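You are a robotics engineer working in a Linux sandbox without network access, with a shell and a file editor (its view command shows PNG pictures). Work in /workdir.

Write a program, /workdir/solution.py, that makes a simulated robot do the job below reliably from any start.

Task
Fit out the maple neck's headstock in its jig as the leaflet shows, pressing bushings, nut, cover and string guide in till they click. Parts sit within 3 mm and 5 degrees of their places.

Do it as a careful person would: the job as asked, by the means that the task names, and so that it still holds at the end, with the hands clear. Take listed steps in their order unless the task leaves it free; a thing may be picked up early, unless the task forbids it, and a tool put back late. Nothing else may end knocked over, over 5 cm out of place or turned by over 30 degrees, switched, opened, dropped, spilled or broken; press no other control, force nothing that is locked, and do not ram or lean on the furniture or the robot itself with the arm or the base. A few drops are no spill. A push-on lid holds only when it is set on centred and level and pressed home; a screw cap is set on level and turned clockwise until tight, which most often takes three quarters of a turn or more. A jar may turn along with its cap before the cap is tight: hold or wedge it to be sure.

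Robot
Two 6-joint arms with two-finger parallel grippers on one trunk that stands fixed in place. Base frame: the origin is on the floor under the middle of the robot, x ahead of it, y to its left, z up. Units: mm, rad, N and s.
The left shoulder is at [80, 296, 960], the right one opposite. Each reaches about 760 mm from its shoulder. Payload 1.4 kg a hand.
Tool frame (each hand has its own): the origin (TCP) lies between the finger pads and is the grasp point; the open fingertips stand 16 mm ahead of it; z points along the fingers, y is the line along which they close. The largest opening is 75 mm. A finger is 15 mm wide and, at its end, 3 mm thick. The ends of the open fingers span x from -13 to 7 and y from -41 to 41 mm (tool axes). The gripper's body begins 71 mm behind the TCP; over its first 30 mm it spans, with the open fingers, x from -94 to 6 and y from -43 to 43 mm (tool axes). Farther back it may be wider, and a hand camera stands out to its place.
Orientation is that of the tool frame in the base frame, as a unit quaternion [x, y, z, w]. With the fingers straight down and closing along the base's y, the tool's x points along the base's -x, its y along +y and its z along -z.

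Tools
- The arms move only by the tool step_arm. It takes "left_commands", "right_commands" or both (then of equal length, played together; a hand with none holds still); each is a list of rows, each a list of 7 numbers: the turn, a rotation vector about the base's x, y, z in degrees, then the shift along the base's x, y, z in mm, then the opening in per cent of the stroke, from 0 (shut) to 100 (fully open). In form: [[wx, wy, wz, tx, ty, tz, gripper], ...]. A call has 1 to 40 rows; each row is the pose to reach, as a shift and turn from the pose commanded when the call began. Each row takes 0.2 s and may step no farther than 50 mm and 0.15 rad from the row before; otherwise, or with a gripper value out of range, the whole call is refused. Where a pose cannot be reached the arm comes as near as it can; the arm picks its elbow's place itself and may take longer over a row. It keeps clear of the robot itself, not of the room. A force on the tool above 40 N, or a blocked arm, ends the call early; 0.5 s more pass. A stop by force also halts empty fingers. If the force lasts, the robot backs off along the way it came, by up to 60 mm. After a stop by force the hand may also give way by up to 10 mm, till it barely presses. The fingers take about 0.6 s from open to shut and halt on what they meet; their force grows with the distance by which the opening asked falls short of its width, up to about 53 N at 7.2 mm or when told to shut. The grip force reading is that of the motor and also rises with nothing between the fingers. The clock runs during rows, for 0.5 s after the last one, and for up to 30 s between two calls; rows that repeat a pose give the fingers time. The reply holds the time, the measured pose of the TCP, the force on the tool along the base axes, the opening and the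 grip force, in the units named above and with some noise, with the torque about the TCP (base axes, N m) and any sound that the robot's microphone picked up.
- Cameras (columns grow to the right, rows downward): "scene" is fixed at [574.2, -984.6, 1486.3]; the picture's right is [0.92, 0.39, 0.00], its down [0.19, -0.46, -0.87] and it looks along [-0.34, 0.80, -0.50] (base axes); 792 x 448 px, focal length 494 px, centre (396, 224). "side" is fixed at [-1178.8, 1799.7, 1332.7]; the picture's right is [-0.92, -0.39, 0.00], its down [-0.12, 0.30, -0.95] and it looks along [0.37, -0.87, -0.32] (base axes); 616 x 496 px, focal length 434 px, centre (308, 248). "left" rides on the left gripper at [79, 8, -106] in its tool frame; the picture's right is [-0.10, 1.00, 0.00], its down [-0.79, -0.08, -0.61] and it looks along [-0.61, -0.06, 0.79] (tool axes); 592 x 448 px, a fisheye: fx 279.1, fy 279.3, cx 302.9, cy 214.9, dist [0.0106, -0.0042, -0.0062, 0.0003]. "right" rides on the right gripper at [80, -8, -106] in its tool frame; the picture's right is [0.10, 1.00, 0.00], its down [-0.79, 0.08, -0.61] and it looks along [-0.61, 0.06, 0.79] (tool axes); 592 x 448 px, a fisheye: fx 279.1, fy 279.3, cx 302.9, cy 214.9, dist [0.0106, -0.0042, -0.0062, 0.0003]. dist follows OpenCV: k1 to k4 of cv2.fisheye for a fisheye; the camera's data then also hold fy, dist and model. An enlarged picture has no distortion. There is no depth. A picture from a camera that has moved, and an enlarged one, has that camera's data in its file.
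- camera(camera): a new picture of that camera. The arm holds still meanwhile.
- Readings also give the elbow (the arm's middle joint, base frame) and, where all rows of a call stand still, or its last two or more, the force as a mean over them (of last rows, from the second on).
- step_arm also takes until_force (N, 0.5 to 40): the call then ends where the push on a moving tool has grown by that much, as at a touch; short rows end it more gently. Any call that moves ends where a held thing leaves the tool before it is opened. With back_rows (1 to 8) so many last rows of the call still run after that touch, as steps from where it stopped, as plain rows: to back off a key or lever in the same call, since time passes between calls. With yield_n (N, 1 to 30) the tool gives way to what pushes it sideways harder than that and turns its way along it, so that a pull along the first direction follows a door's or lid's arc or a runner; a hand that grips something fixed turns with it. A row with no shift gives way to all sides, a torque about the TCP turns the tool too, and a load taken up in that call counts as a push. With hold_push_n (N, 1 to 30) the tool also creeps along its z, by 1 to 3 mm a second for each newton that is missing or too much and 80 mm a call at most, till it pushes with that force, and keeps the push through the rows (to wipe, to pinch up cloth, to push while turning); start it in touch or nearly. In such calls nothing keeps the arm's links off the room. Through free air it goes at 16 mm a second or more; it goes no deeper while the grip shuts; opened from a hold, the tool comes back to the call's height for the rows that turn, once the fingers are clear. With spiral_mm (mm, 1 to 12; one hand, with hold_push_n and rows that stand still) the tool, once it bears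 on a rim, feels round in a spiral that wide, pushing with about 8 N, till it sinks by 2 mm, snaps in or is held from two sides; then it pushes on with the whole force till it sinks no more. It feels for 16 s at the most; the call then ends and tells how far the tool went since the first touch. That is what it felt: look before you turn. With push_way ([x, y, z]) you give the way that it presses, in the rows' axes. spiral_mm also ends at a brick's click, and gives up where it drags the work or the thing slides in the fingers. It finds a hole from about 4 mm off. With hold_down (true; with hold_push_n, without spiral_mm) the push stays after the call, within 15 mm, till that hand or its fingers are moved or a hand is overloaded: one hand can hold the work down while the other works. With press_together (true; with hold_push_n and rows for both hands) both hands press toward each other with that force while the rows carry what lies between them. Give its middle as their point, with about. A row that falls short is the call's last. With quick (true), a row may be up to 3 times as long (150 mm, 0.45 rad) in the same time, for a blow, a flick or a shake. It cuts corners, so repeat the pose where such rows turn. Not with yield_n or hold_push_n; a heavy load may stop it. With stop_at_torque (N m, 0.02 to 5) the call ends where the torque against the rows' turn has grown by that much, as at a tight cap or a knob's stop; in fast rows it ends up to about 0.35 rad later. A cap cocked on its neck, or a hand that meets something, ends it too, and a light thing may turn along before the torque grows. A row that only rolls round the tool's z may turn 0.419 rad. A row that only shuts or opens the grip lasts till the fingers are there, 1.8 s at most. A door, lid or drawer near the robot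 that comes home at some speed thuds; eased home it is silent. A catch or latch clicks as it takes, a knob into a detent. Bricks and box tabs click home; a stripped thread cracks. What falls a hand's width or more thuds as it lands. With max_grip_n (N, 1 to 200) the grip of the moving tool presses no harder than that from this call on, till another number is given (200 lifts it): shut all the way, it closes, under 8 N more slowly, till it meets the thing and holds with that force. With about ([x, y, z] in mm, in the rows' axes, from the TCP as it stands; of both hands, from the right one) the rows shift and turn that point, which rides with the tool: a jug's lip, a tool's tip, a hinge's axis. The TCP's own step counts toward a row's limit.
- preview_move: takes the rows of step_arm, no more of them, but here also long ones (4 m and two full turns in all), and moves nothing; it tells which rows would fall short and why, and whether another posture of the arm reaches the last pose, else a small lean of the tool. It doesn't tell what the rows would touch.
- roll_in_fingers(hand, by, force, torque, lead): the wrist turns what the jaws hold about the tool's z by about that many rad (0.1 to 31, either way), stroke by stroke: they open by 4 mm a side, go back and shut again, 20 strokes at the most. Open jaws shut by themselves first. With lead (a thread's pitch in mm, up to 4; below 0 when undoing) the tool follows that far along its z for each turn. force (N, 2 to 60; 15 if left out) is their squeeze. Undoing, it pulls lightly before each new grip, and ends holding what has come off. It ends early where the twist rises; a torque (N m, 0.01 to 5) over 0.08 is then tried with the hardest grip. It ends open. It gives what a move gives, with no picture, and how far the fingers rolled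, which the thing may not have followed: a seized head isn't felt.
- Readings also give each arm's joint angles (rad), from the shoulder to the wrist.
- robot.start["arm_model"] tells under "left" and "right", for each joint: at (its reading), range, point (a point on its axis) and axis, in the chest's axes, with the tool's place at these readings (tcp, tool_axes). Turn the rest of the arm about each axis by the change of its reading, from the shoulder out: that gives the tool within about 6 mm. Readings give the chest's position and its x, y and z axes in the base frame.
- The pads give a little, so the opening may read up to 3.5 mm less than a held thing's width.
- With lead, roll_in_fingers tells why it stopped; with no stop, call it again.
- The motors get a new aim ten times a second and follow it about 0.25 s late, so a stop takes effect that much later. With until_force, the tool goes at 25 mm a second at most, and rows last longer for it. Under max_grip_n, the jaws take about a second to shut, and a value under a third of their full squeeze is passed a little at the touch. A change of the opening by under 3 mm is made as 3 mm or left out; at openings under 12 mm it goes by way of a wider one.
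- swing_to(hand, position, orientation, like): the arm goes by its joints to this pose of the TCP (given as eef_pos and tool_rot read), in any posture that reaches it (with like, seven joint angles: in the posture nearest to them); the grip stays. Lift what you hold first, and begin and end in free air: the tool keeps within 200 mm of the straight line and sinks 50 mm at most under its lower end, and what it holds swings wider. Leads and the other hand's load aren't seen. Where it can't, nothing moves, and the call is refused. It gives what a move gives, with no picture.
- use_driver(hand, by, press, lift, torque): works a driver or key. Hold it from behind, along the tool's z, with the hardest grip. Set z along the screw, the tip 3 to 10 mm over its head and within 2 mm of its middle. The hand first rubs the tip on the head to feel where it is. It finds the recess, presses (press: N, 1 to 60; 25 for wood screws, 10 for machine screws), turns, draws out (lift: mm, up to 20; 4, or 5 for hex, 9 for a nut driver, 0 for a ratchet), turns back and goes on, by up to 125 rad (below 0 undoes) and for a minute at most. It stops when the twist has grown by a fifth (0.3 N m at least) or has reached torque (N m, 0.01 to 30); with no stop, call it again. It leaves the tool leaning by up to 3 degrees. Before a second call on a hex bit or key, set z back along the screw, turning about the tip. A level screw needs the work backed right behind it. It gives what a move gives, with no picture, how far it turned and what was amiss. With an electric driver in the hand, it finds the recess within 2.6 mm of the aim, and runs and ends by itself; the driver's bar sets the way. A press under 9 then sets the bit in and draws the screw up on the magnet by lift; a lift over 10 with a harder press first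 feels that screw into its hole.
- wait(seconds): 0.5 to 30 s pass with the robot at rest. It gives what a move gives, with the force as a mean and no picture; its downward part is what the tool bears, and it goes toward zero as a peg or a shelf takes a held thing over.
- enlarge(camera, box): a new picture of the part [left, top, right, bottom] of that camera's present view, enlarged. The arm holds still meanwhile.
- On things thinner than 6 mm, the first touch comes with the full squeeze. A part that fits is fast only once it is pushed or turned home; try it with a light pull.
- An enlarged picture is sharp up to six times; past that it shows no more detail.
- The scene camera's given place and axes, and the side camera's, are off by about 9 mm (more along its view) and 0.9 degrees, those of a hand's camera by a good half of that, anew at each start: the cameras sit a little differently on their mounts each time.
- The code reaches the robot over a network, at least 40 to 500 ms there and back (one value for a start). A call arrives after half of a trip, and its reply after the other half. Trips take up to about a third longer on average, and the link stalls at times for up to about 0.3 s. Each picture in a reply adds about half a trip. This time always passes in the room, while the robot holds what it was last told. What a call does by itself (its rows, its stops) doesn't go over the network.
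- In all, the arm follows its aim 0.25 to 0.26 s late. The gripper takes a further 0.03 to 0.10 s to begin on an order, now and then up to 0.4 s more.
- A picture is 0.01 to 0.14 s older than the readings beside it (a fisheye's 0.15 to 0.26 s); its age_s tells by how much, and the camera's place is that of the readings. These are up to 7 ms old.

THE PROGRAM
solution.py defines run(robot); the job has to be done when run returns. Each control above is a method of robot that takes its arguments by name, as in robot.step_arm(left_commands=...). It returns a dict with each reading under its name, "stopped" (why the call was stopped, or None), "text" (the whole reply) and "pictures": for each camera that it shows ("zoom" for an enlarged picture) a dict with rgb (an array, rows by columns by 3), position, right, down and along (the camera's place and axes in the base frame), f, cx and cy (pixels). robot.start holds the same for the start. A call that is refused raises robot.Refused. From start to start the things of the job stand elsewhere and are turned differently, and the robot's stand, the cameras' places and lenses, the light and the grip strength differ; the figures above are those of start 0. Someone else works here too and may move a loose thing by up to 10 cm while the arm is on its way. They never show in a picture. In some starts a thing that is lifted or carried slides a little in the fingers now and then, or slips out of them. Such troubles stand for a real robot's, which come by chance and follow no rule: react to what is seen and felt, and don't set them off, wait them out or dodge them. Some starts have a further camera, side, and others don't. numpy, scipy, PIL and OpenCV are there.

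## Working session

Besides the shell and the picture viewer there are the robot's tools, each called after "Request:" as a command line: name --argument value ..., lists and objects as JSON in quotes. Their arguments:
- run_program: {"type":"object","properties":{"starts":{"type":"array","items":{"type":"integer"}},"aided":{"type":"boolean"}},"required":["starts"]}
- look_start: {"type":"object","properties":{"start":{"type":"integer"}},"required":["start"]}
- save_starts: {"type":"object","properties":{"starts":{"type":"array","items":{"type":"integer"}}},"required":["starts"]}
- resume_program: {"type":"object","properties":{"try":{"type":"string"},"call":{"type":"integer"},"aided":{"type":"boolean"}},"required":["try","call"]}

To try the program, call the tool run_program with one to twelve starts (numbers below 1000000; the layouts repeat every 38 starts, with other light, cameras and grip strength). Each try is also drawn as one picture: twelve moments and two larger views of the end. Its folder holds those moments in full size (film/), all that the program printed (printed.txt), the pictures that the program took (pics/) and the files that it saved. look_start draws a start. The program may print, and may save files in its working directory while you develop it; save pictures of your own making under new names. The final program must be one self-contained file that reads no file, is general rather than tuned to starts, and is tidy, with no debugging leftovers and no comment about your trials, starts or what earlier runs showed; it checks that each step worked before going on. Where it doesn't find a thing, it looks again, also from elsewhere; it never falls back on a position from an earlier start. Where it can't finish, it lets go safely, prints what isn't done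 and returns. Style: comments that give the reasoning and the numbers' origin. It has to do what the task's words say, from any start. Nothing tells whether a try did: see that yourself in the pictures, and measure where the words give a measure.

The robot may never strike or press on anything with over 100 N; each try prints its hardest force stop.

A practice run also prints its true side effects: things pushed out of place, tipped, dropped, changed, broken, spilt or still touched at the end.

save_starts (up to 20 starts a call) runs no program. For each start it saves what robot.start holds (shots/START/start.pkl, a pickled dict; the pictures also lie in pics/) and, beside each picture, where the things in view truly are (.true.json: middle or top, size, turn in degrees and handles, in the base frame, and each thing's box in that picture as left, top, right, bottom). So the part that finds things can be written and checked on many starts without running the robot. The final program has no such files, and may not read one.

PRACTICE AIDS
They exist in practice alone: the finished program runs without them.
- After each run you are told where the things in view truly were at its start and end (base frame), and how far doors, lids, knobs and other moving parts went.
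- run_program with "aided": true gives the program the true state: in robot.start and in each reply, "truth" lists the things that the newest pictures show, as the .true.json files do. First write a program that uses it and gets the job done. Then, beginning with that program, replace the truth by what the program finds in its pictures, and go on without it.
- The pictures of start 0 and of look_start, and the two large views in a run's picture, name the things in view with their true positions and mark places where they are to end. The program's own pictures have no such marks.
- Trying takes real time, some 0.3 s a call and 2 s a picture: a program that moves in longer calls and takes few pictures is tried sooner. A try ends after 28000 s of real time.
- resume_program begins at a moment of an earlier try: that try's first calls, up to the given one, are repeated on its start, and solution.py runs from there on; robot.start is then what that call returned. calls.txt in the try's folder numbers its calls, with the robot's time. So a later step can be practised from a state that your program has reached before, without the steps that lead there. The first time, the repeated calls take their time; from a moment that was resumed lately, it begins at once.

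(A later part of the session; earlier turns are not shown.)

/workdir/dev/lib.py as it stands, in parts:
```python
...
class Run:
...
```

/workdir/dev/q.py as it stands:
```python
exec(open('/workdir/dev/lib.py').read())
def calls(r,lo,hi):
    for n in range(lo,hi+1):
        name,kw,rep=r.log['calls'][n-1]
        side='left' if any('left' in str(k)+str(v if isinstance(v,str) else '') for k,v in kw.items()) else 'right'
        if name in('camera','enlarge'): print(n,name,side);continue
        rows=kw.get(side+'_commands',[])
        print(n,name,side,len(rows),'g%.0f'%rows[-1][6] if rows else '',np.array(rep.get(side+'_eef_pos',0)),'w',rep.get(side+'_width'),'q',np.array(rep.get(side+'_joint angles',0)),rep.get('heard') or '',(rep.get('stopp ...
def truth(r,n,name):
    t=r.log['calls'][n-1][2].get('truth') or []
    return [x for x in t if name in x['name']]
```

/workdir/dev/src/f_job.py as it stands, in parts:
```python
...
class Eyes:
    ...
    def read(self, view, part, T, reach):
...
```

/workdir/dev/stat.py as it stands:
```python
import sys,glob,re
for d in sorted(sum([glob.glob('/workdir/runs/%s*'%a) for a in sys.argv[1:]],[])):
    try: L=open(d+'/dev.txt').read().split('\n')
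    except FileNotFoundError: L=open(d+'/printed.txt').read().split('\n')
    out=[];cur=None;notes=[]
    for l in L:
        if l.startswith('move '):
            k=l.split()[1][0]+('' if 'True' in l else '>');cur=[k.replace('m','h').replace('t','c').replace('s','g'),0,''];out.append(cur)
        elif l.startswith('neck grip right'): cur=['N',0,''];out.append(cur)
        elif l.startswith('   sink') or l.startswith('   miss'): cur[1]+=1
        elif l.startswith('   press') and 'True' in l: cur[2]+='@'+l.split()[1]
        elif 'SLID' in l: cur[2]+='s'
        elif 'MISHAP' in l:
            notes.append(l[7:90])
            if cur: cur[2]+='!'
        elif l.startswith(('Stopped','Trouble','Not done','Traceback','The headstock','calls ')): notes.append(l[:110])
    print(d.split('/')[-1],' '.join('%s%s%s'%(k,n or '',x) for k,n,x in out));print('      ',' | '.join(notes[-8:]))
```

Request:
run_program --starts '[47,76,77,79,81,82,83,85,87,88,92,94]' --aided true

```text
start 47: the program ran to its end; ended at 1275 s after 708 calls; force stops 0; side effects: none; picture: runs/051_start47/film.png
truly, at the start (base frame, mm): fretted maple neck middle [277.0, 29.0, 753.0], turned -88.0 degrees; gold machine head middle [418.0, -6.0, 760.0], turned -169.0 degrees; gold machine head middle [376.0, -94.0, 760.0], turned -123.0 degrees; gold machine head middle [293.0, -360.0, 760.0], turned 155.0 degrees; gold machine head middle [377.0, -235.0, 760.0], turned -93.0 degrees; gold machine head middle [411.0, -396.0, 760.0], turned -70.0 degrees; gold machine head middle [386.0, -335.0, 760.0], turned 15.0 degrees; gold bushing middle [383.0, 350.0, 757.0], turned -97.0 degrees; gold bushing middle [361.0, 309.0, 757.0], turned -91.0 degrees; gold bushing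 middle [375.0, 276.0, 757.0], turned -90.0 degrees; gold bushing middle [367.0, 234.0, 757.0], turned -86.0 degrees; gold bushing middle [367.0, 200.0, 757.0], turned -91.0 degrees; gold bushing middle [375.0, 165.0, 757.0], turned -90.0 degrees; truss rod cover middle [375.0, 115.0, 753.0], turned -90.0 degrees; silver string guide middle [375.0, 73.0, 753.0], turned -90.0 degrees; white string nut middle [375.0, 37.0, 757.0], turned -90.0 degrees
truly, at the end (base frame, mm): fretted maple neck middle [475.0, 3.0, 784.0], turned -90.0 degrees; gold machine head middle [441.0, -252.0, 777.0], turned 90.0 degrees; gold machine head middle [509.0, -290.0, 777.0], turned -90.0 degrees; gold machine head middle [441.0, -290.0, 777.0], turned 90.0 degrees; gold machine head middle [509.0, -214.0, 777.0], turned -90.0 degrees; gold machine head middle [509.0, -252.0, 777.0], turned -90.0 degrees; gold machine head middle [441.0, -214.0, 777.0], turned 90.0 degrees; gold bushing middle [454.0, -252.0, 783.0], turned 116.0 degrees; gold bushing middle [496.0, -290.0, 783.0], turned 149.0 degrees; gold bushing middle [454.0, -214.0, 783.0], turned 135.0 degrees; gold bushing middle [454.0, -290.0, 783.0], turned 107.0 degrees; gold bushing middle [496.0, -252.0, 783.0], turned -166.0 degrees; gold bushing middle [496.0, -214.0, 783.0], turned -149.0 degrees; truss rod cover middle [475.0, -176.0, 783.0], turned -90.0 degrees; silver string guide middle [475.0, -233.0, 786.0], turned -120.0 degrees; white string nut middle [475.0, -137.0, 797.0], turned -90.0 degrees
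The headstock is fitted out.
calls 708 pics 146 real 813 s cpu 89 s

start 76: the program ran to its end; ended at 1467 s after 778 calls; force stops 0; side effects: none; picture: runs/051_start76/film.png
truly, at the start (base frame, mm): fretted maple neck middle [406.0, 137.0, 753.0], turned -90.0 degrees; gold machine head middle [500.0, 94.0, 760.0], turned -75.0 degrees; gold machine head middle [508.0, 3.0, 760.0], turned -113.0 degrees; gold machine head middle [575.0, -29.0, 760.0], turned 179.0 degrees; gold machine head middle [534.0, -140.0, 760.0], turned -105.0 degrees; gold machine head middle [704.0, -242.0, 760.0], turned -175.0 degrees; gold machine head middle [530.0, -186.0, 760.0], turned 97.0 degrees; gold bushing middle [537.0, 444.0, 757.0], turned -85.0 degrees; gold bushing middle [525.0, 413.0, 757.0], turned -90.0 degrees; gold bushing middle [525.0, 376.0, 757.0], turned -90.0 degrees; gold bushing middle [535.0, 343.0, 757.0], turned -84.0 degrees; gold bushing middle [523.0, 311.0, 757.0], turned -77.0 degrees; gold bushing middle [514.0, 262.0, 757.0], turned -92.0 degrees; truss rod cover middle [525.0, 215.0, 753.0], turned -90.0 degrees; white string nut middle [525.0, 137.0, 757.0], turned -90.0 degrees; black lead middle [440.0, -395.0, 743.0]
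truly, at the end (base frame, mm): fretted maple neck middle [625.0, 102.0, 784.0], turned -90.0 degrees; gold machine head middle [659.0, -153.0, 777.0], turned -90.0 degrees; gold machine head middle [659.0, -191.0, 777.0], turned -90.0 degrees; gold machine head middle [591.0, -153.0, 777.0], turned 90.0 degrees; gold machine head middle [659.0, -115.0, 777.0], turned -90.0 degrees; gold machine head middle [591.0, -191.0, 777.0], turned 90.0 degrees; gold machine head middle [591.0, -115.0, 777.0], turned 90.0 degrees; gold bushing middle [605.0, -153.0, 783.0], turned -129.0 degrees; gold bushing middle [647.0, -115.0, 783.0], turned 163.0 degrees; gold bushing middle [647.0, -191.0, 783.0], turned 165.0 degrees; gold bushing middle [605.0, -115.0, 783.0], turned -161.0 degrees; gold bushing middle [605.0, -191.0, 783.0], turned -91.0 degrees; gold bushing middle [647.0, -153.0, 783.0], turned -167.0 degrees; truss rod cover middle [626.0, -77.0, 783.0], turned -90.0 degrees; silver string guide middle [626.0, -134.0, 786.0], turned -119.0 degrees; white string nut middle [625.0, -38.0, 797.0], turned -90.0 degrees
The headstock is fitted out.
calls 778 pics 160 real 961 s cpu 124 s

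start 77: the program ran to its end; ended at 1332 s after 684 calls; force stops 0; side effects: none; picture: runs/051_start77/film.png
truly, at the start (base frame, mm): fretted maple neck middle [375.0, -33.0, 753.0], turned -88.0 degrees; gold machine head middle [459.0, -73.0, 760.0], turned 143.0 degrees; gold machine head middle [493.0, -153.0, 760.0], turned -99.0 degrees; gold machine head middle [466.0, -207.0, 760.0], turned -97.0 degrees; gold machine head middle [499.0, -258.0, 760.0], turned -122.0 degrees; gold machine head middle [639.0, -431.0, 760.0], turned 34.0 degrees; gold machine head middle [481.0, -359.0, 760.0], turned -99.0 degrees; gold bushing middle [465.0, 310.0, 757.0], turned -96.0 degrees; gold bushing middle [464.0, 259.0, 757.0], turned -92.0 degrees; gold bushing middle [483.0, 220.0, 757.0], turned 16.0 degrees; gold bushing middle [475.0, 189.0, 757.0], turned -90.0 degrees; gold bushing middle [463.0, 145.0, 757.0], turned -84.0 degrees; gold bushing middle [475.0, 115.0, 757.0], turned -90.0 degrees; truss rod cover middle [475.0, 65.0, 753.0], turned -90.0 degrees; silver string guide middle [475.0, 23.0, 753.0], turned -90.0 degrees; white string nut middle [475.0, -13.0, 757.0], turned -90.0 degrees
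truly, at the end (base frame, mm): fretted maple neck middle [575.0, -48.0, 784.0], turned -90.0 degrees; gold machine head middle [541.0, -265.0, 777.0], turned 90.0 degrees; gold machine head middle [609.0, -341.0, 777.0], turned -90.0 degrees; gold machine head middle [609.0, -303.0, 777.0], turned -90.0 degrees; gold machine head middle [541.0, -303.0, 777.0], turned 90.0 degrees; gold machine head middle [541.0, -341.0, 777.0], turned 90.0 degrees; gold machine head middle [609.0, -265.0, 777.0], turned -90.0 degrees; gold bushing middle [554.0, -265.0, 783.0], turned -111.0 degrees; gold bushing middle [596.0, -341.0, 783.0], turned 132.0 degrees; gold bushing middle [554.0, -341.0, 783.0], turned -104.0 degrees; gold bushing middle [554.0, -303.0, 783.0], turned -150.0 degrees; gold bushing middle [596.0, -303.0, 783.0], turned -161.0 degrees; gold bushing middle [596.0, -265.0, 783.0], turned -164.0 degrees; truss rod cover middle [575.0, -227.0, 783.0], turned -90.0 degrees; silver string guide middle [575.0, -284.0, 786.0], turned -136.0 degrees; white string nut middle [575.0, -188.0, 797.0], turned -90.0 degrees
The headstock is fitted out.
calls 684 pics 145 real 833 s cpu 81 s

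start 79: the program ran to its end; ended at 1871 s after 950 calls; force stops 0; side effects: none; picture: runs/051_start79/film.png
truly, at the start (base frame, mm): fretted maple neck middle [415.0, 17.0, 753.0], turned -91.0 degrees; gold machine head middle [540.0, -34.0, 760.0], turned -6.0 degrees; gold machine head middle [502.0, -92.0, 760.0], turned -88.0 degrees; gold machine head middle [507.0, -156.0, 760.0], turned -99.0 degrees; gold machine head middle [531.0, -198.0, 760.0], turned -89.0 degrees; gold machine head middle [550.0, -254.0, 760.0], turned -53.0 degrees; gold machine head middle [515.0, -380.0, 760.0], turned 90.0 degrees; gold bushing middle [512.0, 362.0, 757.0], turned -92.0 degrees; gold bushing middle [523.0, 326.0, 757.0], turned -98.0 degrees; gold bushing middle [530.0, 295.0, 757.0], turned -95.0 degrees; gold bushing middle [525.0, 239.0, 757.0], turned -89.0 degrees; gold bushing middle [514.0, 202.0, 757.0], turned -96.0 degrees; gold bushing middle [533.0, 168.0, 757.0], turned -83.0 degrees; truss rod cover middle [525.0, 115.0, 753.0], turned -90.0 degrees; silver string guide middle [525.0, 73.0, 753.0], turned -90.0 degrees; white string nut middle [525.0, 37.0, 757.0], turned -90.0 degrees
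truly, at the end (base frame, mm): fretted maple neck middle [625.0, 3.0, 784.0], turned -90.0 degrees; gold machine head middle [591.0, -291.0, 777.0], turned 90.0 degrees; gold machine head middle [659.0, -291.0, 777.0], turned -90.0 degrees; gold machine head middle [659.0, -253.0, 777.0], turned -90.0 degrees; gold machine head middle [659.0, -215.0, 777.0], turned -90.0 degrees; gold machine head middle [591.0, -253.0, 777.0], turned 90.0 degrees; gold machine head middle [591.0, -215.0, 777.0], turned 90.0 degrees; gold bushing middle [604.0, -214.0, 783.0], turned -138.0 degrees; gold bushing middle [604.0, -252.0, 783.0], turned 109.0 degrees; gold bushing middle [604.0, -290.0, 783.0], turned -126.0 degrees; gold bushing middle [646.0, -252.0, 783.0], turned -150.0 degrees; gold bushing middle [646.0, -214.0, 783.0], turned -168.0 degrees; gold bushing middle [646.0, -290.0, 783.0], turned -173.0 degrees; truss rod cover middle [625.0, -176.0, 783.0], turned -90.0 degrees; silver string guide middle [625.0, -233.0, 786.0], turned 13.0 degrees; white string nut middle [625.0, -137.0, 797.0], turned -90.0 degrees
The headstock is fitted out.
calls 950 pics 205 real 1091 s cpu 116 s

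start 81: the program ran to its end; ended at 1428 s after 797 calls; force stops 0; side effects: none; picture: runs/051_start81/film.png
truly, at the start (base frame, mm): fretted maple neck middle [307.0, 2.0, 753.0], turned -90.0 degrees; gold machine head middle [445.0, -334.0, 760.0], turned -18.0 degrees; gold machine head middle [453.0, -18.0, 760.0], turned 96.0 degrees; gold machine head middle [395.0, -259.0, 760.0], turned -86.0 degrees; gold machine head middle [392.0, -187.0, 760.0], turned 165.0 degrees; gold machine head middle [401.0, -122.0, 760.0], turned -62.0 degrees; gold machine head middle [469.0, -120.0, 760.0], turned -167.0 degrees; gold bushing middle [430.0, 362.0, 757.0], turned -78.0 degrees; gold bushing middle [430.0, 326.0, 757.0], turned -86.0 degrees; gold bushing middle [418.0, 292.0, 757.0], turned -94.0 degrees; gold bushing middle [418.0, 246.0, 757.0], turned -94.0 degrees; gold bushing middle [419.0, 209.0, 757.0], turned -96.0 degrees; gold bushing middle [415.0, 155.0, 757.0], turned -96.0 degrees; truss rod cover middle [425.0, 115.0, 753.0], turned -90.0 degrees; silver string guide middle [425.0, 73.0, 753.0], turned -90.0 degrees; white string nut middle [425.0, 37.0, 757.0], turned -90.0 degrees
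truly, at the end (base frame, mm): fretted maple neck middle [524.0, 3.0, 784.0], turned -90.0 degrees; gold machine head middle [559.0, -290.0, 777.0], turned -90.0 degrees; gold machine head middle [491.0, -214.0, 777.0], turned 90.0 degrees; gold machine head middle [559.0, -252.0, 777.0], turned -90.0 degrees; gold machine head middle [491.0, -252.0, 777.0], turned 90.0 degrees; gold machine head middle [559.0, -214.0, 777.0], turned -90.0 degrees; gold machine head middle [491.0, -290.0, 777.0], turned 90.0 degrees; gold bushing middle [503.0, -214.0, 783.0], turned 116.0 degrees; gold bushing middle [503.0, -252.0, 783.0], turned 95.0 degrees; gold bushing middle [503.0, -290.0, 783.0], turned -173.0 degrees; gold bushing middle [545.0, -290.0, 783.0], turned 176.0 degrees; gold bushing middle [545.0, -252.0, 783.0], turned 172.0 degrees; gold bushing middle [545.0, -214.0, 783.0], turned -155.0 degrees; truss rod cover middle [524.0, -176.0, 783.0], turned -90.0 degrees; silver string guide middle [524.0, -233.0, 786.0], turned -135.0 degrees; white string nut middle [524.0, -138.0, 797.0], turned -90.0 degrees
The headstock is fitted out.
calls 797 pics 169 real 915 s cpu 93 s

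start 82: the program ran to its end; ended at 1410 s after 781 calls; force stops 0; side effects: none; picture: runs/051_start82/film.png
truly, at the start (base frame, mm): fretted maple neck middle [424.0, -29.0, 753.0], turned -93.0 degrees; gold machine head middle [522.0, 28.0, 760.0], turned 149.0 degrees; gold machine head middle [536.0, -42.0, 760.0], turned -130.0 degrees; gold machine head middle [535.0, -105.0, 760.0], turned -87.0 degrees; gold machine head middle [522.0, -143.0, 760.0], turned -82.0 degrees; gold machine head middle [605.0, -316.0, 760.0], turned -77.0 degrees; gold machine head middle [535.0, -246.0, 760.0], turned 132.0 degrees; gold bushing middle [518.0, 399.0, 757.0], turned -92.0 degrees; gold bushing middle [511.0, 366.0, 757.0], turned -92.0 degrees; gold bushing middle [533.0, 324.0, 757.0], turned -93.0 degrees; gold bushing middle [525.0, 289.0, 757.0], turned -90.0 degrees; gold bushing middle [525.0, 252.0, 757.0], turned -90.0 degrees; gold bushing middle [514.0, 218.0, 757.0], turned -86.0 degrees; truss rod cover middle [525.0, 165.0, 753.0], turned -90.0 degrees; white string nut middle [525.0, 87.0, 757.0], turned -90.0 degrees
truly, at the end (base frame, mm): fretted maple neck middle [624.0, 53.0, 784.0], turned -90.0 degrees; gold machine head middle [591.0, -203.0, 777.0], turned 90.0 degrees; gold machine head middle [591.0, -241.0, 777.0], turned 90.0 degrees; gold machine head middle [659.0, -165.0, 777.0], turned -90.0 degrees; gold machine head middle [659.0, -203.0, 777.0], turned -90.0 degrees; gold machine head middle [659.0, -241.0, 777.0], turned -90.0 degrees; gold machine head middle [591.0, -165.0, 777.0], turned 90.0 degrees; gold bushing middle [604.0, -202.0, 783.0], turned 162.0 degrees; gold bushing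 middle [604.0, -240.0, 783.0], turned 163.0 degrees; gold bushing middle [646.0, -202.0, 783.0], turned -169.0 degrees; gold bushing middle [646.0, -164.0, 783.0], turned -165.0 degrees; gold bushing middle [604.0, -164.0, 783.0], turned 179.0 degrees; gold bushing middle [646.0, -240.0, 783.0], turned -178.0 degrees; truss rod cover middle [625.0, -126.0, 783.0], turned -90.0 degrees; silver string guide middle [625.0, -183.0, 786.0], turned -122.0 degrees; white string nut middle [625.0, -88.0, 797.0], turned -90.0 degrees
The headstock is fitted out.
calls 781 pics 149 real 864 s cpu 93 s

start 83: the program ran to its end; ended at 1863 s after 1045 calls; force stops 0; side effects: none; picture: runs/051_start83/film.png
truly, at the start (base frame, mm): fretted maple neck middle [356.0, -10.0, 753.0], turned -90.0 degrees; gold machine head middle [440.0, -75.0, 760.0], turned 11.0 degrees; gold machine head middle [441.0, 4.0, 760.0], turned 75.0 degrees; gold machine head middle [433.0, -139.0, 760.0], turned -82.0 degrees; gold machine head middle [464.0, -190.0, 760.0], turned 115.0 degrees; gold machine head middle [460.0, -272.0, 760.0], turned 10.0 degrees; gold machine head middle [528.0, -369.0, 760.0], turned -35.0 degrees; gold bushing middle [465.0, 355.0, 757.0], turned -84.0 degrees; gold bushing middle [469.0, 321.0, 757.0], turned -104.0 degrees; gold bushing middle [466.0, 274.0, 757.0], turned -90.0 degrees; gold bushing middle [475.0, 239.0, 757.0], turned -90.0 degrees; gold bushing middle [487.0, 208.0, 757.0], turned -89.0 degrees; gold bushing middle [481.0, 157.0, 757.0], turned -86.0 degrees; truss rod cover middle [475.0, 115.0, 753.0], turned -90.0 degrees; silver string guide middle [475.0, 73.0, 753.0], turned -90.0 degrees;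 white string nut middle [475.0, 37.0, 757.0], turned -90.0 degrees
truly, at the end (base frame, mm): fretted maple neck middle [575.0, 3.0, 784.0], turned -90.0 degrees; gold machine head middle [610.0, -290.0, 777.0], turned -90.0 degrees; gold machine head middle [541.0, -252.0, 777.0], turned 90.0 degrees; gold machine head middle [609.0, -214.0, 777.0], turned -90.0 degrees; gold machine head middle [541.0, -215.0, 777.0], turned 90.0 degrees; gold machine head middle [542.0, -290.0, 777.0], turned 90.0 degrees; gold machine head middle [609.0, -252.0, 777.0], turned -90.0 degrees; gold bushing middle [596.0, -290.0, 783.0], turned -174.0 degrees; gold bushing middle [554.0, -290.0, 783.0], turned -149.0 degrees; gold bushing middle [596.0, -214.0, 783.0], turned -165.0 degrees; gold bushing middle [596.0, -252.0, 783.0], turned -84.0 degrees; gold bushing middle [554.0, -214.0, 783.0], turned -162.0 degrees; gold bushing middle [554.0, -252.0, 783.0], turned -129.0 degrees; truss rod cover middle [575.0, -176.0, 783.0], turned -90.0 degrees; silver string guide middle [575.0, -233.0, 786.0], turned 29.0 degrees; white string nut middle [575.0, -137.0, 797.0], turned -90.0 degrees
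The headstock is fitted out.
calls 1045 pics 211 real 1186 s cpu 128 s

start 85: the program ran to its end; ended at 1378 s after 668 calls; force stops 0; side effects: none; picture: runs/051_start85/film.png
truly, at the start (base frame, mm): fretted maple neck middle [277.0, 29.0, 753.0], turned -88.0 degrees; gold machine head middle [418.0, -6.0, 760.0], turned -169.0 degrees; gold machine head middle [376.0, -95.0, 760.0], turned -123.0 degrees; gold machine head middle [293.0, -360.0, 760.0], turned 155.0 degrees; gold machine head middle [377.0, -235.0, 760.0], turned -93.0 degrees; gold machine head middle [411.0, -396.0, 760.0], turned -70.0 degrees; gold machine head middle [385.0, -335.0, 760.0], turned 15.0 degrees; gold bushing middle [383.0, 350.0, 757.0], turned -97.0 degrees; gold bushing middle [361.0, 309.0, 757.0], turned -91.0 degrees; gold bushing middle [375.0, 276.0, 757.0], turned -90.0 degrees; gold bushing middle [367.0, 234.0, 757.0], turned -86.0 degrees; gold bushing middle [367.0, 200.0, 757.0], turned -91.0 degrees; gold bushing middle [375.0, 165.0, 757.0], turned -90.0 degrees; truss rod cover middle [375.0, 115.0, 753.0], turned -90.0 degrees; silver string guide middle [375.0, 73.0, 753.0], turned -90.0 degrees; white string nut middle [375.0, 37.0, 757.0], turned -90.0 degrees
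truly, at the end (base frame, mm): fretted maple neck middle [475.0, 2.0, 784.0], turned -90.0 degrees; gold machine head middle [441.0, -253.0, 777.0], turned 90.0 degrees; gold machine head middle [509.0, -291.0, 777.0], turned -90.0 degrees; gold machine head middle [441.0, -291.0, 777.0], turned 90.0 degrees; gold machine head middle [509.0, -215.0, 777.0], turned -90.0 degrees; gold machine head middle [509.0, -253.0, 777.0], turned -90.0 degrees; gold machine head middle [441.0, -215.0, 777.0], turned 90.0 degrees; gold bushing middle [454.0, -253.0, 783.0], turned 100.0 degrees; gold bushing middle [496.0, -291.0, 783.0], turned 120.0 degrees; gold bushing middle [454.0, -215.0, 783.0], turned 121.0 degrees; gold bushing middle [454.0, -291.0, 783.0], turned 109.0 degrees; gold bushing middle [496.0, -253.0, 783.0], turned -166.0 degrees; gold bushing middle [496.0, -215.0, 783.0], turned -149.0 degrees; truss rod cover middle [475.0, -177.0, 783.0], turned -90.0 degrees; silver string guide middle [475.0, -234.0, 786.0], turned -120.0 degrees; white string nut middle [475.0, -138.0, 797.0], turned -90.0 degrees
The headstock is fitted out.
calls 668 pics 152 real 845 s cpu 90 s

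start 87: the program ran to its end; ended at 1285 s after 678 calls; force stops 0; side effects: none; picture: runs/051_start87/film.png
truly, at the start (base frame, mm): fretted maple neck middle [317.0, -125.0, 753.0], turned -92.0 degrees; gold machine head middle [441.0, -124.0, 760.0], turned -30.0 degrees; gold machine head middle [395.0, -211.0, 760.0], turned -9.0 degrees; gold machine head middle [449.0, -223.0, 760.0], turned -113.0 degrees; gold machine head middle [430.0, -288.0, 760.0], turned -102.0 degrees; gold machine head middle [421.0, -505.0, 760.0], turned -119.0 degrees; gold machine head middle [409.0, -346.0, 760.0], turned -157.0 degrees; gold bushing middle [434.0, 245.0, 757.0], turned -94.0 degrees; gold bushing middle [425.0, 213.0, 757.0], turned -90.0 degrees; gold bushing middle [425.0, 176.0, 757.0], turned -90.0 degrees; gold bushing middle [425.0, 139.0, 757.0], turned -90.0 degrees; gold bushing middle [419.0, 107.0, 757.0], turned -98.0 degrees; gold bushing middle [432.0, 68.0, 757.0], turned -88.0 degrees; truss rod cover middle [425.0, 15.0, 753.0], turned -90.0 degrees; silver string guide middle [425.0, -27.0, 753.0], turned -90.0 degrees; white string nut middle [425.0, -66.0, 757.0], turned -92.0 degrees
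truly, at the end (base frame, mm): fretted maple neck middle [525.0, -97.0, 784.0], turned -90.0 degrees; gold machine head middle [559.0, -391.0, 777.0], turned -90.0 degrees; gold machine head middle [491.0, -315.0, 777.0], turned 90.0 degrees; gold machine head middle [491.0, -391.0, 777.0], turned 90.0 degrees; gold machine head middle [559.0, -353.0, 777.0], turned -90.0 degrees; gold machine head middle [559.0, -315.0, 777.0], turned -90.0 degrees; gold machine head middle [491.0, -353.0, 777.0], turned 90.0 degrees; gold bushing middle [504.0, -390.0, 783.0], turned 177.0 degrees; gold bushing middle [504.0, -352.0, 783.0], turned 165.0 degrees; gold bushing middle [504.0, -314.0, 783.0], turned 150.0 degrees; gold bushing middle [546.0, -352.0, 783.0], turned -165.0 degrees; gold bushing middle [546.0, -390.0, 783.0], turned -124.0 degrees; gold bushing middle [546.0, -314.0, 783.0], turned -133.0 degrees; truss rod cover middle [525.0, -276.0, 783.0], turned -90.0 degrees; silver string guide middle [525.0, -333.0, 786.0], turned -135.0 degrees; white string nut middle [525.0, -237.0, 797.0], turned -90.0 degrees
The headstock is fitted out.
calls 678 pics 140 real 807 s cpu 75 s

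start 88: the program ran to its end; ended at 1503 s after 707 calls; force stops 0; side effects: none; picture: runs/051_start88/film.png
truly, at the start (base frame, mm): fretted maple neck middle [329.0, -32.0, 753.0], turned -90.0 degrees; gold machine head middle [441.0, -13.0, 760.0], turned 35.0 degrees; gold machine head middle [457.0, -152.0, 760.0], turned 73.0 degrees; gold machine head middle [406.0, -230.0, 760.0], turned 166.0 degrees; gold machine head middle [434.0, -373.0, 760.0], turned 18.0 degrees; gold machine head middle [414.0, -91.0, 760.0], turned -73.0 degrees; gold machine head middle [441.0, -283.0, 760.0], turned -83.0 degrees; gold bushing middle [431.0, 360.0, 757.0], turned -143.0 degrees; gold bushing middle [423.0, 323.0, 757.0], turned -93.0 degrees; gold bushing middle [424.0, 286.0, 757.0], turned -84.0 degrees; gold bushing middle [425.0, 239.0, 757.0], turned -90.0 degrees; gold bushing middle [434.0, 196.0, 757.0], turned -92.0 degrees; gold bushing middle [426.0, 155.0, 757.0], turned -90.0 degrees; truss rod cover middle [425.0, 115.0, 753.0], turned -90.0 degrees; silver string guide middle [425.0, 73.0, 753.0], turned -90.0 degrees; white string nut middle [425.0, 37.0, 757.0], turned -90.0 degrees
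truly, at the end (base frame, mm): fretted maple neck middle [525.0, 3.0, 784.0], turned -90.0 degrees; gold machine head middle [559.0, -290.0, 777.0], turned -90.0 degrees; gold machine head middle [491.0, -214.0, 777.0], turned 90.0 degrees; gold machine head middle [491.0, -290.0, 777.0], turned 90.0 degrees; gold machine head middle [491.0, -252.0, 777.0], turned 90.0 degrees; gold machine head middle [559.0, -214.0, 777.0], turned -90.0 degrees; gold machine head middle [559.0, -252.0, 777.0], turned -90.0 degrees; gold bushing middle [504.0, -214.0, 783.0], turned 84.0 degrees; gold bushing middle [504.0, -290.0, 783.0], turned -154.0 degrees; gold bushing middle [504.0, -252.0, 783.0], turned -125.0 degrees; gold bushing middle [546.0, -290.0, 783.0], turned -179.0 degrees; gold bushing middle [546.0, -252.0, 783.0], turned 159.0 degrees; gold bushing middle [546.0, -214.0, 783.0], turned -165.0 degrees; truss rod cover middle [525.0, -176.0, 783.0], turned -90.0 degrees; silver string guide middle [525.0, -233.0, 786.0], turned -134.0 degrees; white string nut middle [525.0, -137.0, 797.0], turned -90.0 degrees
The headstock is fitted out.
calls 707 pics 144 real 899 s cpu 88 s

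start 92: the program ran to its end; ended at 1433 s after 724 calls; force stops 0; side effects: none; picture: runs/051_start92/film.png
truly, at the start (base frame, mm): fretted maple neck middle [314.0, 1.0, 753.0], turned -89.0 degrees; gold machine head middle [412.0, -97.0, 760.0], turned -89.0 degrees; gold machine head middle [432.0, -155.0, 760.0], turned -90.0 degrees; gold machine head middle [429.0, -240.0, 760.0], turned 28.0 degrees; gold machine head middle [415.0, -396.0, 760.0], turned -105.0 degrees; gold machine head middle [412.0, -312.0, 760.0], turned -99.0 degrees; gold machine head middle [438.0, -353.0, 760.0], turned -89.0 degrees; gold bushing middle [434.0, 309.0, 757.0], turned -94.0 degrees; gold bushing middle [431.0, 275.0, 757.0], turned -101.0 degrees; gold bushing middle [425.0, 226.0, 757.0], turned -90.0 degrees; gold bushing middle [416.0, 196.0, 757.0], turned -92.0 degrees; gold bushing middle [430.0, 165.0, 757.0], turned -100.0 degrees; gold bushing middle [417.0, 120.0, 757.0], turned -96.0 degrees; truss rod cover middle [425.0, 65.0, 753.0], turned -90.0 degrees; silver string guide middle [425.0, 23.0, 753.0], turned -90.0 degrees; white string nut middle [425.0, -13.0, 757.0], turned -90.0 degrees
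truly, at the end (base frame, mm): fretted maple neck middle [525.0, -47.0, 784.0], turned -90.0 degrees; gold machine head middle [491.0, -302.0, 777.0], turned 90.0 degrees; gold machine head middle [491.0, -340.0, 777.0], turned 90.0 degrees; gold machine head middle [491.0, -264.0, 777.0], turned 90.0 degrees; gold machine head middle [559.0, -264.0, 777.0], turned -90.0 degrees; gold machine head middle [559.0, -302.0, 777.0], turned -90.0 degrees; gold machine head middle [559.0, -340.0, 777.0], turned -90.0 degrees; gold bushing middle [546.0, -340.0, 783.0], turned 132.0 degrees; gold bushing middle [504.0, -340.0, 783.0], turned 49.0 degrees; gold bushing middle [504.0, -264.0, 783.0], turned 90.0 degrees; gold bushing middle [504.0, -302.0, 783.0], turned 148.0 degrees; gold bushing middle [546.0, -302.0, 783.0], turned -143.0 degrees; gold bushing middle [546.0, -264.0, 783.0], turned -93.0 degrees; truss rod cover middle [525.0, -226.0, 783.0], turned -89.0 degrees; silver string guide middle [525.0, -283.0, 786.0], turned -135.0 degrees; white string nut middle [525.0, -187.0, 797.0], turned -90.0 degrees
The headstock is fitted out.
calls 724 pics 162 real 872 s cpu 89 s

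start 94: the program ran to its end; ended at 1440 s after 785 calls; force stops 1, the hardest at 40 N; side effects: none; picture: runs/051_start94/film.png
truly, at the start (base frame, mm): fretted maple neck middle [382.0, -55.0, 753.0], turned -88.0 degrees; gold machine head middle [526.0, -150.0, 764.0], turned -157.0 degrees; gold machine head middle [468.0, -126.0, 760.0], turned -103.0 degrees; gold machine head middle [522.0, 105.0, 760.0], turned -2.0 degrees; gold machine head middle [474.0, -236.0, 760.0], turned 32.0 degrees; gold machine head middle [501.0, -379.0, 760.0], turned -7.0 degrees; gold machine head middle [368.0, -440.0, 760.0], turned 102.0 degrees; gold bushing middle [464.0, 295.0, 757.0], turned -82.0 degrees; gold bushing middle [467.0, 263.0, 757.0], turned -81.0 degrees; gold bushing middle [468.0, 232.0, 757.0], turned -88.0 degrees; gold bushing middle [468.0, 185.0, 757.0], turned -85.0 degrees; gold bushing middle [463.0, 146.0, 757.0], turned -93.0 degrees; gold bushing middle [467.0, 103.0, 757.0], turned -98.0 degrees; truss rod cover middle [475.0, 65.0, 753.0], turned -90.0 degrees; silver string guide middle [475.0, 23.0, 753.0], turned -90.0 degrees; white string nut middle [475.0, -13.0, 757.0], turned -90.0 degrees
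truly, at the end (base frame, mm): fretted maple neck middle [574.0, -48.0, 784.0], turned -90.0 degrees; gold machine head middle [541.0, -303.0, 777.0], turned 90.0 degrees; gold machine head middle [609.0, -265.0, 777.0], turned -90.0 degrees; gold machine head middle [541.0, -341.0, 777.0], turned 90.0 degrees; gold machine head middle [609.0, -341.0, 777.0], turned -90.0 degrees; gold machine head middle [609.0, -303.0, 777.0], turned -90.0 degrees; gold machine head middle [541.0, -265.0, 777.0], turned 90.0 degrees; gold bushing middle [553.0, -341.0, 783.0], turned -155.0 degrees; gold bushing middle [553.0, -303.0, 783.0], turned -124.0 degrees; gold bushing middle [553.0, -265.0, 783.0], turned -117.0 degrees; gold bushing middle [595.0, -341.0, 783.0], turned 142.0 degrees; gold bushing middle [595.0, -303.0, 783.0], turned -167.0 degrees; gold bushing middle [595.0, -265.0, 783.0], turned -157.0 degrees; truss rod cover middle [574.0, -227.0, 783.0], turned -90.0 degrees; silver string guide middle [574.0, -284.0, 786.0], turned -119.0 degrees; white string nut middle [574.0, -188.0, 797.0], turned -90.0 degrees
The headstock is fitted out.
calls 785 pics 177 real 998 s cpu 172 s
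```

```bash
cd /workdir; python3 dev/stat.py 051; grep -n "ASTRAY\|  #[0-9]* .*stop\|out of reach" runs/051*/dev.txt | cut -c1-250
```

```text
051_start47 h1 h1 h1 h1 h1 h1 N3 b1@19 b1! b1@19 b> b1@25 b> b1@19 b> b1@19 b> b1@19 n1@19 c1@19 g1
       the bushing has turned in the fingers | The headstock is fitted out. | calls 708 pics 146 real 813 s cpu 89 s
051_start76 h1 h1 h1 h1 h1 h> h1 N3 b> b1@25 b> b1@19 b> b1@25 b> b1@19 b> b1@19 b> b1@25 n> n1@19 c> c1@19 g2@14
       The headstock is fitted out. | calls 778 pics 160 real 961 s cpu 124 s
051_start77 h1 h1 h1s h1 h1 h1 N2 b2@19 b1@19 b> b1@19 b> b1@14 b> b2@19 b> b1@19 n1@14 c1@14 g1@14
       The headstock is fitted out. | calls 684 pics 145 real 833 s cpu 81 s
051_start79 h1 h1 h1 h1 h1 h1 N! N3 b> b1@19 b> b1@19 b> b1@19 b> b3@19 b> b2@19 b> b1@19 n2@19 c> c1@9 g4! g>s g1s@14
       a move was stopped: stopped in row 7 (right hand): the held thing left the tool; th | the string guide does not stand in its hole | The headstock is fitted out. | calls 950 pics 205 real 1091 s cpu 116 s
051_start81 h1 h1 h1 h1 h1 h1 N! N2 b1@19 b> b2@14 b> b1@14 b> b2@19 b> b2@19 b> b2@19 n2@14 c1@9 g3@14
       a move was stopped: stopped in row 4 (left hand): the held thing left the tool; the | The headstock is fitted out. | calls 797 pics 169 real 915 s cpu 93 s
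051_start82 h1 h1 h1 h1 h1 h1 N2 b> b1@25 b> b1@19 b> b2@25 b> b1@19 b> b1@19 b> b1@19 n1@14 c> c1@14 g1@14
       The headstock is fitted out. | calls 781 pics 149 real 864 s cpu 93 s
051_start83 h1 h1 h1 h1 h1 h1 N3 b> b1@19 b> b! b1@19 b> b1@19 b> b6@19 b> b1@14 b> b2@19 n2@25 c1@14 g6! g3! g> g6@14
       the bushing is no longer where it was | the string guide does not stand in its hole | the string guide does not stand in its hole | The headstock is fitted out. | calls 1045 pics 211 real 1186 s cpu 128 s
051_start85 h1 h1 h1 h1 h1 h1 N2 b1@19 b1@25 b> b! b1@25 b> b1@25 b> b1@19 b> b1@19 n1@14 c1@19 g1@14
       the bushing is no longer where it was | The headstock is fitted out. | calls 668 pics 152 real 845 s cpu 90 s
051_start87 h1 h1 h1 h1 h1 h1 N2 b1@19 b1@19 b1@19 b> b1@25 b> b2@19 b> b1@19 n1@19 c1@19 g1@14
       The headstock is fitted out. | calls 678 pics 140 real 807 s cpu 75 s
051_start88 h1 h1 h1 h1 h1 h1 N1 b1@19 b> b1@19 b> b1@19 b> b1@25 b> b2@25 b> b1@25 n1@19 c1@14 g2@9
       The headstock is fitted out. | calls 707 pics 144 real 899 s cpu 88 s
051_start92 h1 h1 h1 h1 h1 h1 N1 b1@19 b1@19 b> b3@19 b> b! b2@19 b> b3@25 b> b1@19 n1@14 c1@14 g2@14
       the bushing is no longer where it was | The headstock is fitted out. | calls 724 pics 162 real 872 s cpu 89 s
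051_start94 h1 h1 h1 h1 h2!! h1 h> h1 N3 b1@19 b1@14 b> b2@19 b> b1@19 b> b1@14 b> b1@19 n2@14 c3@14 g1@14
       a move was stopped: the hand did not get there | a move was stopped: stopped in row 10 (right hand): the force on the tool passed it | The headstock is fitted out. | calls 785 pics 177 real 998 s cpu 172 s
runs/051_start76/dev.txt:226:   #333 stopped in row 2 (right hand): the arm was blocked (hand on something outside); the commanded pose is now the measured one
runs/051_start76/dev.txt:228:   #336 heard: snap | stopped in row 6 (right hand): the arm was blocked (hand on something outside); the commanded pose is now the measured one
runs/051_start76/dev.txt:294:   #451 heard: snap | stopped in row 2 (right hand): the arm was blocked (hand on something outside); the commanded pose is now the measured one
runs/051_start76/dev.txt:421:   #668 heard: snap | stopped in row 2 (right hand): the arm was blocked (hand on something outside); the commanded pose is now the measured one
runs/051_start79/dev.txt:147:   #222 stopped in row 7 (right hand): the held thing left the tool; the commanded pose is now the measured one
runs/051_start81/dev.txt:147:   #203 stopped in row 4 (left hand): the held thing left the tool; the commanded pose is now the measured one
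runs/051_start82/dev.txt:214:   #309 heard: snap | stopped in row 2 (right hand): the arm was blocked (hand on something outside); the commanded pose is now the measured one
runs/051_start82/dev.txt:287:   #447 heard: snap | stopped in row 2 (right hand): the arm was blocked (hand on something outside); the commanded pose is now the measured one
runs/051_start94/dev.txt:145:   ASTRAY
runs/051_start94/dev.txt:147:   #212 stopped in row 10 (right hand): the force on the tool passed its limit at 40 N (the readings are from after the stop); the commanded pose is now the measured one
runs/051_start94/dev.txt:148:   ASTRAY
```

```bash
cd /workdir; sed -n 118,185p runs/051_start94/dev.txt | cut -c1-200;  cat > /tmp/a.py <<'E'
exec(open('/workdir/dev/q.py').read())
r=Run('runs/051_start94')
calls(r,200,218)
E
python3 /tmp/a.py | cut -c1-220
```

```text
   land   [-2.9   0.96  3.37] [5.52 5.85 0.  ]
   touch  [-1.52  1.01 -2.03] [5.52 5.84 0.  ]
   slide  [ 0.87 -0.27 -3.93] [ 5.74  5.63 -0.29]
   right  [ 0.27 -1.22 -4.7 ] [ 0.25 -0.36  0.26]
   sink   [-0.22 -0.32 -4.72] [ 0.4  -0.05  0.24]
   line [1.28 1.07 0.17 0.08 0.11 0.04] 0.95 174
   seated machine head [ 0.25 -0.22 -0.08  0.17 -0.41  0.07] 0.96 184
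move machine head [ 530.53 -127.34  741.61   -7.06   -8.47  -64.28] cost 0.21 right [ 568.3  -288.32  756.87    0.1    -0.02 -178.25] True tilt 15 lean 10
   see machine head [ 533.36 -126.7   741.43   -5.44   -9.    -64.58] 0.90 246
   land 1 [0.82 0.96 1.25] [0. 0. 0.]
   grip [-1.14 -0.84 -1.06] 4.6
   held [ 1.56 -1.02 -4.11  6.18  9.27  5.61] 0.85 178
   base [ 0.56  0.1   0.38  0.1   0.02 -0.01] 0.95 153
   land 1 [ 0.69 -0.27  0.79] [0. 0. 0.]
   land   [-1.79  2.19  1.21] [ 5.65  5.54 -0.21]
   touch  [-2.61  2.01 -0.03] [ 5.82  5.77 -0.22]
   slide  [ 0.67 -1.64 -2.41] [5.31 5.7  0.28]
   right  [ 40.43  -3.03 -30.4 ] [-0.15 -8.19  0.46]
   sink   [-2.64 -0.47  6.47] [0.14 1.89 0.08]
   held [-0.35  0.4  -0.62  0.54  1.53  1.14] 0.81 186
   base [ 0.93 -2.38 -0.24  0.13 -0.02 -0.03] 0.20 92
   land 6 [-1.27 -0.29  0.88] [-1.74  0.16 -3.42]
   land   [-3.75 -2.72  1.11] [-5.46  6.29  0.09]
   touch  [-2.93 -2.59 -1.06] [-5.31  6.08  0.09]
   slide  [-1.71  0.6  -1.24] [-5.81  6.27  0.06]
   right  [10.24  4.7  -7.41] [ 1.   -0.09 -0.24]
   sink   [-18.81   1.15  19.07] [0.71 6.85 0.01]
   ASTRAY
MISHAP a move was stopped: the hand did not get there
   #212 stopped in row 10 (right hand): the force on the tool passed its limit at 40 N (the readings are from after the stop); the commanded pose is now the measured one
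   ASTRAY
MISHAP a move was stopped: stopped in row 10 (right hand): the force on the tool passed its limit at 40 N (the readings are from after the stop); the commanded pose is now the measured one
   held [-0.54  0.33  2.17  3.21  3.72  4.4 ] 0.99 185
move machine head [ 504.02 -396.84  739.82    0.      0.    150.  ] cost 0.41 right [ 568.3  -288.32  756.87    0.1    -0.02 -178.25] True tilt 20 lean 0
   see machine head [ 502.78 -396.94  739.77    0.05    0.03  149.98] 0.93 227
   land 1 [ 0.39 -0.74  0.35] [0. 0. 0.]
   grip [-0.66 -0.62 -0.14] 4.8
   held [ 0.2  -0.01  0.25  0.25  0.94  0.24] 0.98 169
   base [ 0.1  -0.02 -0.2  -0.04  0.02 -0.06] 0.98 152
   land 1 [-0.84 -0.75 -0.32] [0. 0. 0.]
   land   [-3.34 -3.19  2.32] [-5.5   5.84  0.11]
   touch  [-2.81 -3.42 -1.09] [-5.37  5.6  -0.01]
   slide  [ 0.55  0.47 -2.97] [-5.68  5.92  0.07]
   right  [ 0.84  1.36 -5.15] [ 0.23 -0.02 -0.15]
   sink   [ 0.1   0.29 -4.59] [ 0.16 -0.44 -0.01]
   line [ 0.17 -0.2  -0.11 -0.01  0.01 -0.08] 0.99 141
   seated machine head [ 0.14  0.24 -0.25  0.15 -0.23  0.11] 0.98 185
move machine head [523.86 105.94 739.99  -0.2   -0.05  90.19] cost 1.95 left [467.65 -71.3  739.71   0.     0.   135.  ] False tilt 25 lean 0
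   see machine head [523.45 106.59 740.02  -0.22   0.21  89.65] 0.89 245
   land 1 [ 0.76 -0.92  0.49] [0. 0. 0.]
   grip [-1.28  0.2   0.06] 4.4
   held [-0.18 -0.03  0.64 -0.26  0.07 -0.61] 0.92 181
move machine head [465.53 -70.46 739.71   0.     0.   135.  ] cost 0.20 right [ 569.45 -326.31  756.88    0.1    -0.02 -178.25] True tilt 15 lean 0
   see machine head [466.74 -70.94 739.63  -0.02   0.07 134.63] 0.93 206
   land 1 [-0.48  0.38 -0.5 ] [0. 0. 0.]
   grip [0.68 0.24 0.34] 4.6
   held [-0.02 -0.03  1.27 -0.13  0.56  0.76] 0.95 177
   base [ 0.61  0.01  0.17  0.03 -0.06 -0.13] 1.00 99
   land 4 [-1.35  1.38  0.35] [ 0.09 -0.74 -0.58]
   land   [-3.78  3.89  1.64] [5.93 5.98 0.09]
   touch  [-2.87  2.86 -1.5 ] [ 6.13  5.75 -0.07]
   slide  [ 0.79 -0.61 -3.22] [ 5.65  5.77 -0.13]
   right  [ 0.79 -1.37 -4.41] [-0.29 -0.2   0.2 ]
   sink   [ 0.35 -0.33 -4.67] [-0.08 -0.04 -0.16]
   line [ 1.32  0.6   0.54 -0.04 -0.06 -0.06] 0.99 74
   seated machine head [ 0.07 -0.37 -0.23 -0.01 -0.15  0.03] 0.99 190
   line [1.15 0.08 0.29 0.06 0.02 0.07] 0.97 163
   line [ 0.38 -0.17  0.77  0.12  0.08  0.06] 0.98 175
200 step_arm right 5 g0 [ 559.  -303.5  811.1] w 4.4 q [-0.09  1.2   0.    0.63  1.24  1.46  0.55]  
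201 step_arm right 5 g0 [ 556.2 -303.8  809.7] w 4.4 q [-0.09  1.18  0.    0.69  1.21  1.47  0.56]  
202 step_arm right 5 g0 [ 553.9 -303.8  806.5] w 4.4 q [-0.09  1.18  0.    0.69  1.22  1.46  0.55]  
203 step_arm right 5 g0 [ 556.4 -304.   810.2] w 4.4 q [-0.09  1.17  0.    0.7   1.2   1.46  0.56]  
204 step_arm right 5 g0 [ 554.6 -303.7  807.7] w 4.4 q [-0.09  1.17  0.    0.7   1.2   1.47  0.55]  
205 step_arm right 4 g0 [ 553.6 -303.7  805.3] w 4.4 q [-0.09  1.17  0.    0.72  1.19  1.47  0.55]  
206 step_arm right 5 g0 [ 552.5 -309.9  805.4] w 4.4 q [-0.1   1.16  0.    0.74  1.18  1.46  0.55]  
207 step_arm right 6 g0 [ 545.  -306.6  798.5] w 4.4 q [-0.06  1.4   0.    0.29  1.49  1.59  0.58]  
208 step_arm right 4 g0 [ 568.9 -302.8  824.4] w 4.4 q [-0.05  1.36  0.    0.25  1.45  1.57  0.58]  
209 step_arm right 7 g0 [ 602.4 -303.8  875.4] w 4.4 q [-0.05  1.37  0.    0.01  1.47  1.57  0.58]  
210 swing_to right 0  [ 617.1 -303.8  902.5] w 4.4 q [-0.05  1.28  0.    0.1   1.39  1.56  0.59]  
211 swing_to left 0  [306.9 390.5 957.2] w 75.0 q [-0.32  0.09  0.    1.82  1.19  1.53 -0.35]  
212 step_arm right 11 g0 [ 568.7 -300.1  832.8] w 4.4 q [-0.06  1.29  0.    0.36  1.4   1.55  0.59]  stopped in row 10 (right hand): the force on the tool passed
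213 swing_to right 0  [ 555.2 -298.2  813.5] w 4.4 q [-0.05  1.38  0.    0.27  1.49  1.55  0.59]  
214 swing_to left 0  [307.5 389.4 958.8] w 75.0 q [-0.31  0.08  0.    1.82  1.19  1.53 -0.35]  
215 step_arm right 9 g0 [ 564.5 -297.7  860.7] w 4.4 q [-0.05  1.29  0.    0.23  1.52  1.55  0.6 ]  
216 step_arm right 16 g0 [ 487.2 -405.7  797.6] w 4.4 q [-0.31  0.97  0.    1.14  1.09  1.59  0.88]  
217 enlarge right
218 step_arm right 5 g0 [ 488.6 -407.9  785.1] w 4.4 q [-0.35  1.04  0.    1.07  1.13  1.51  0.93]  
```

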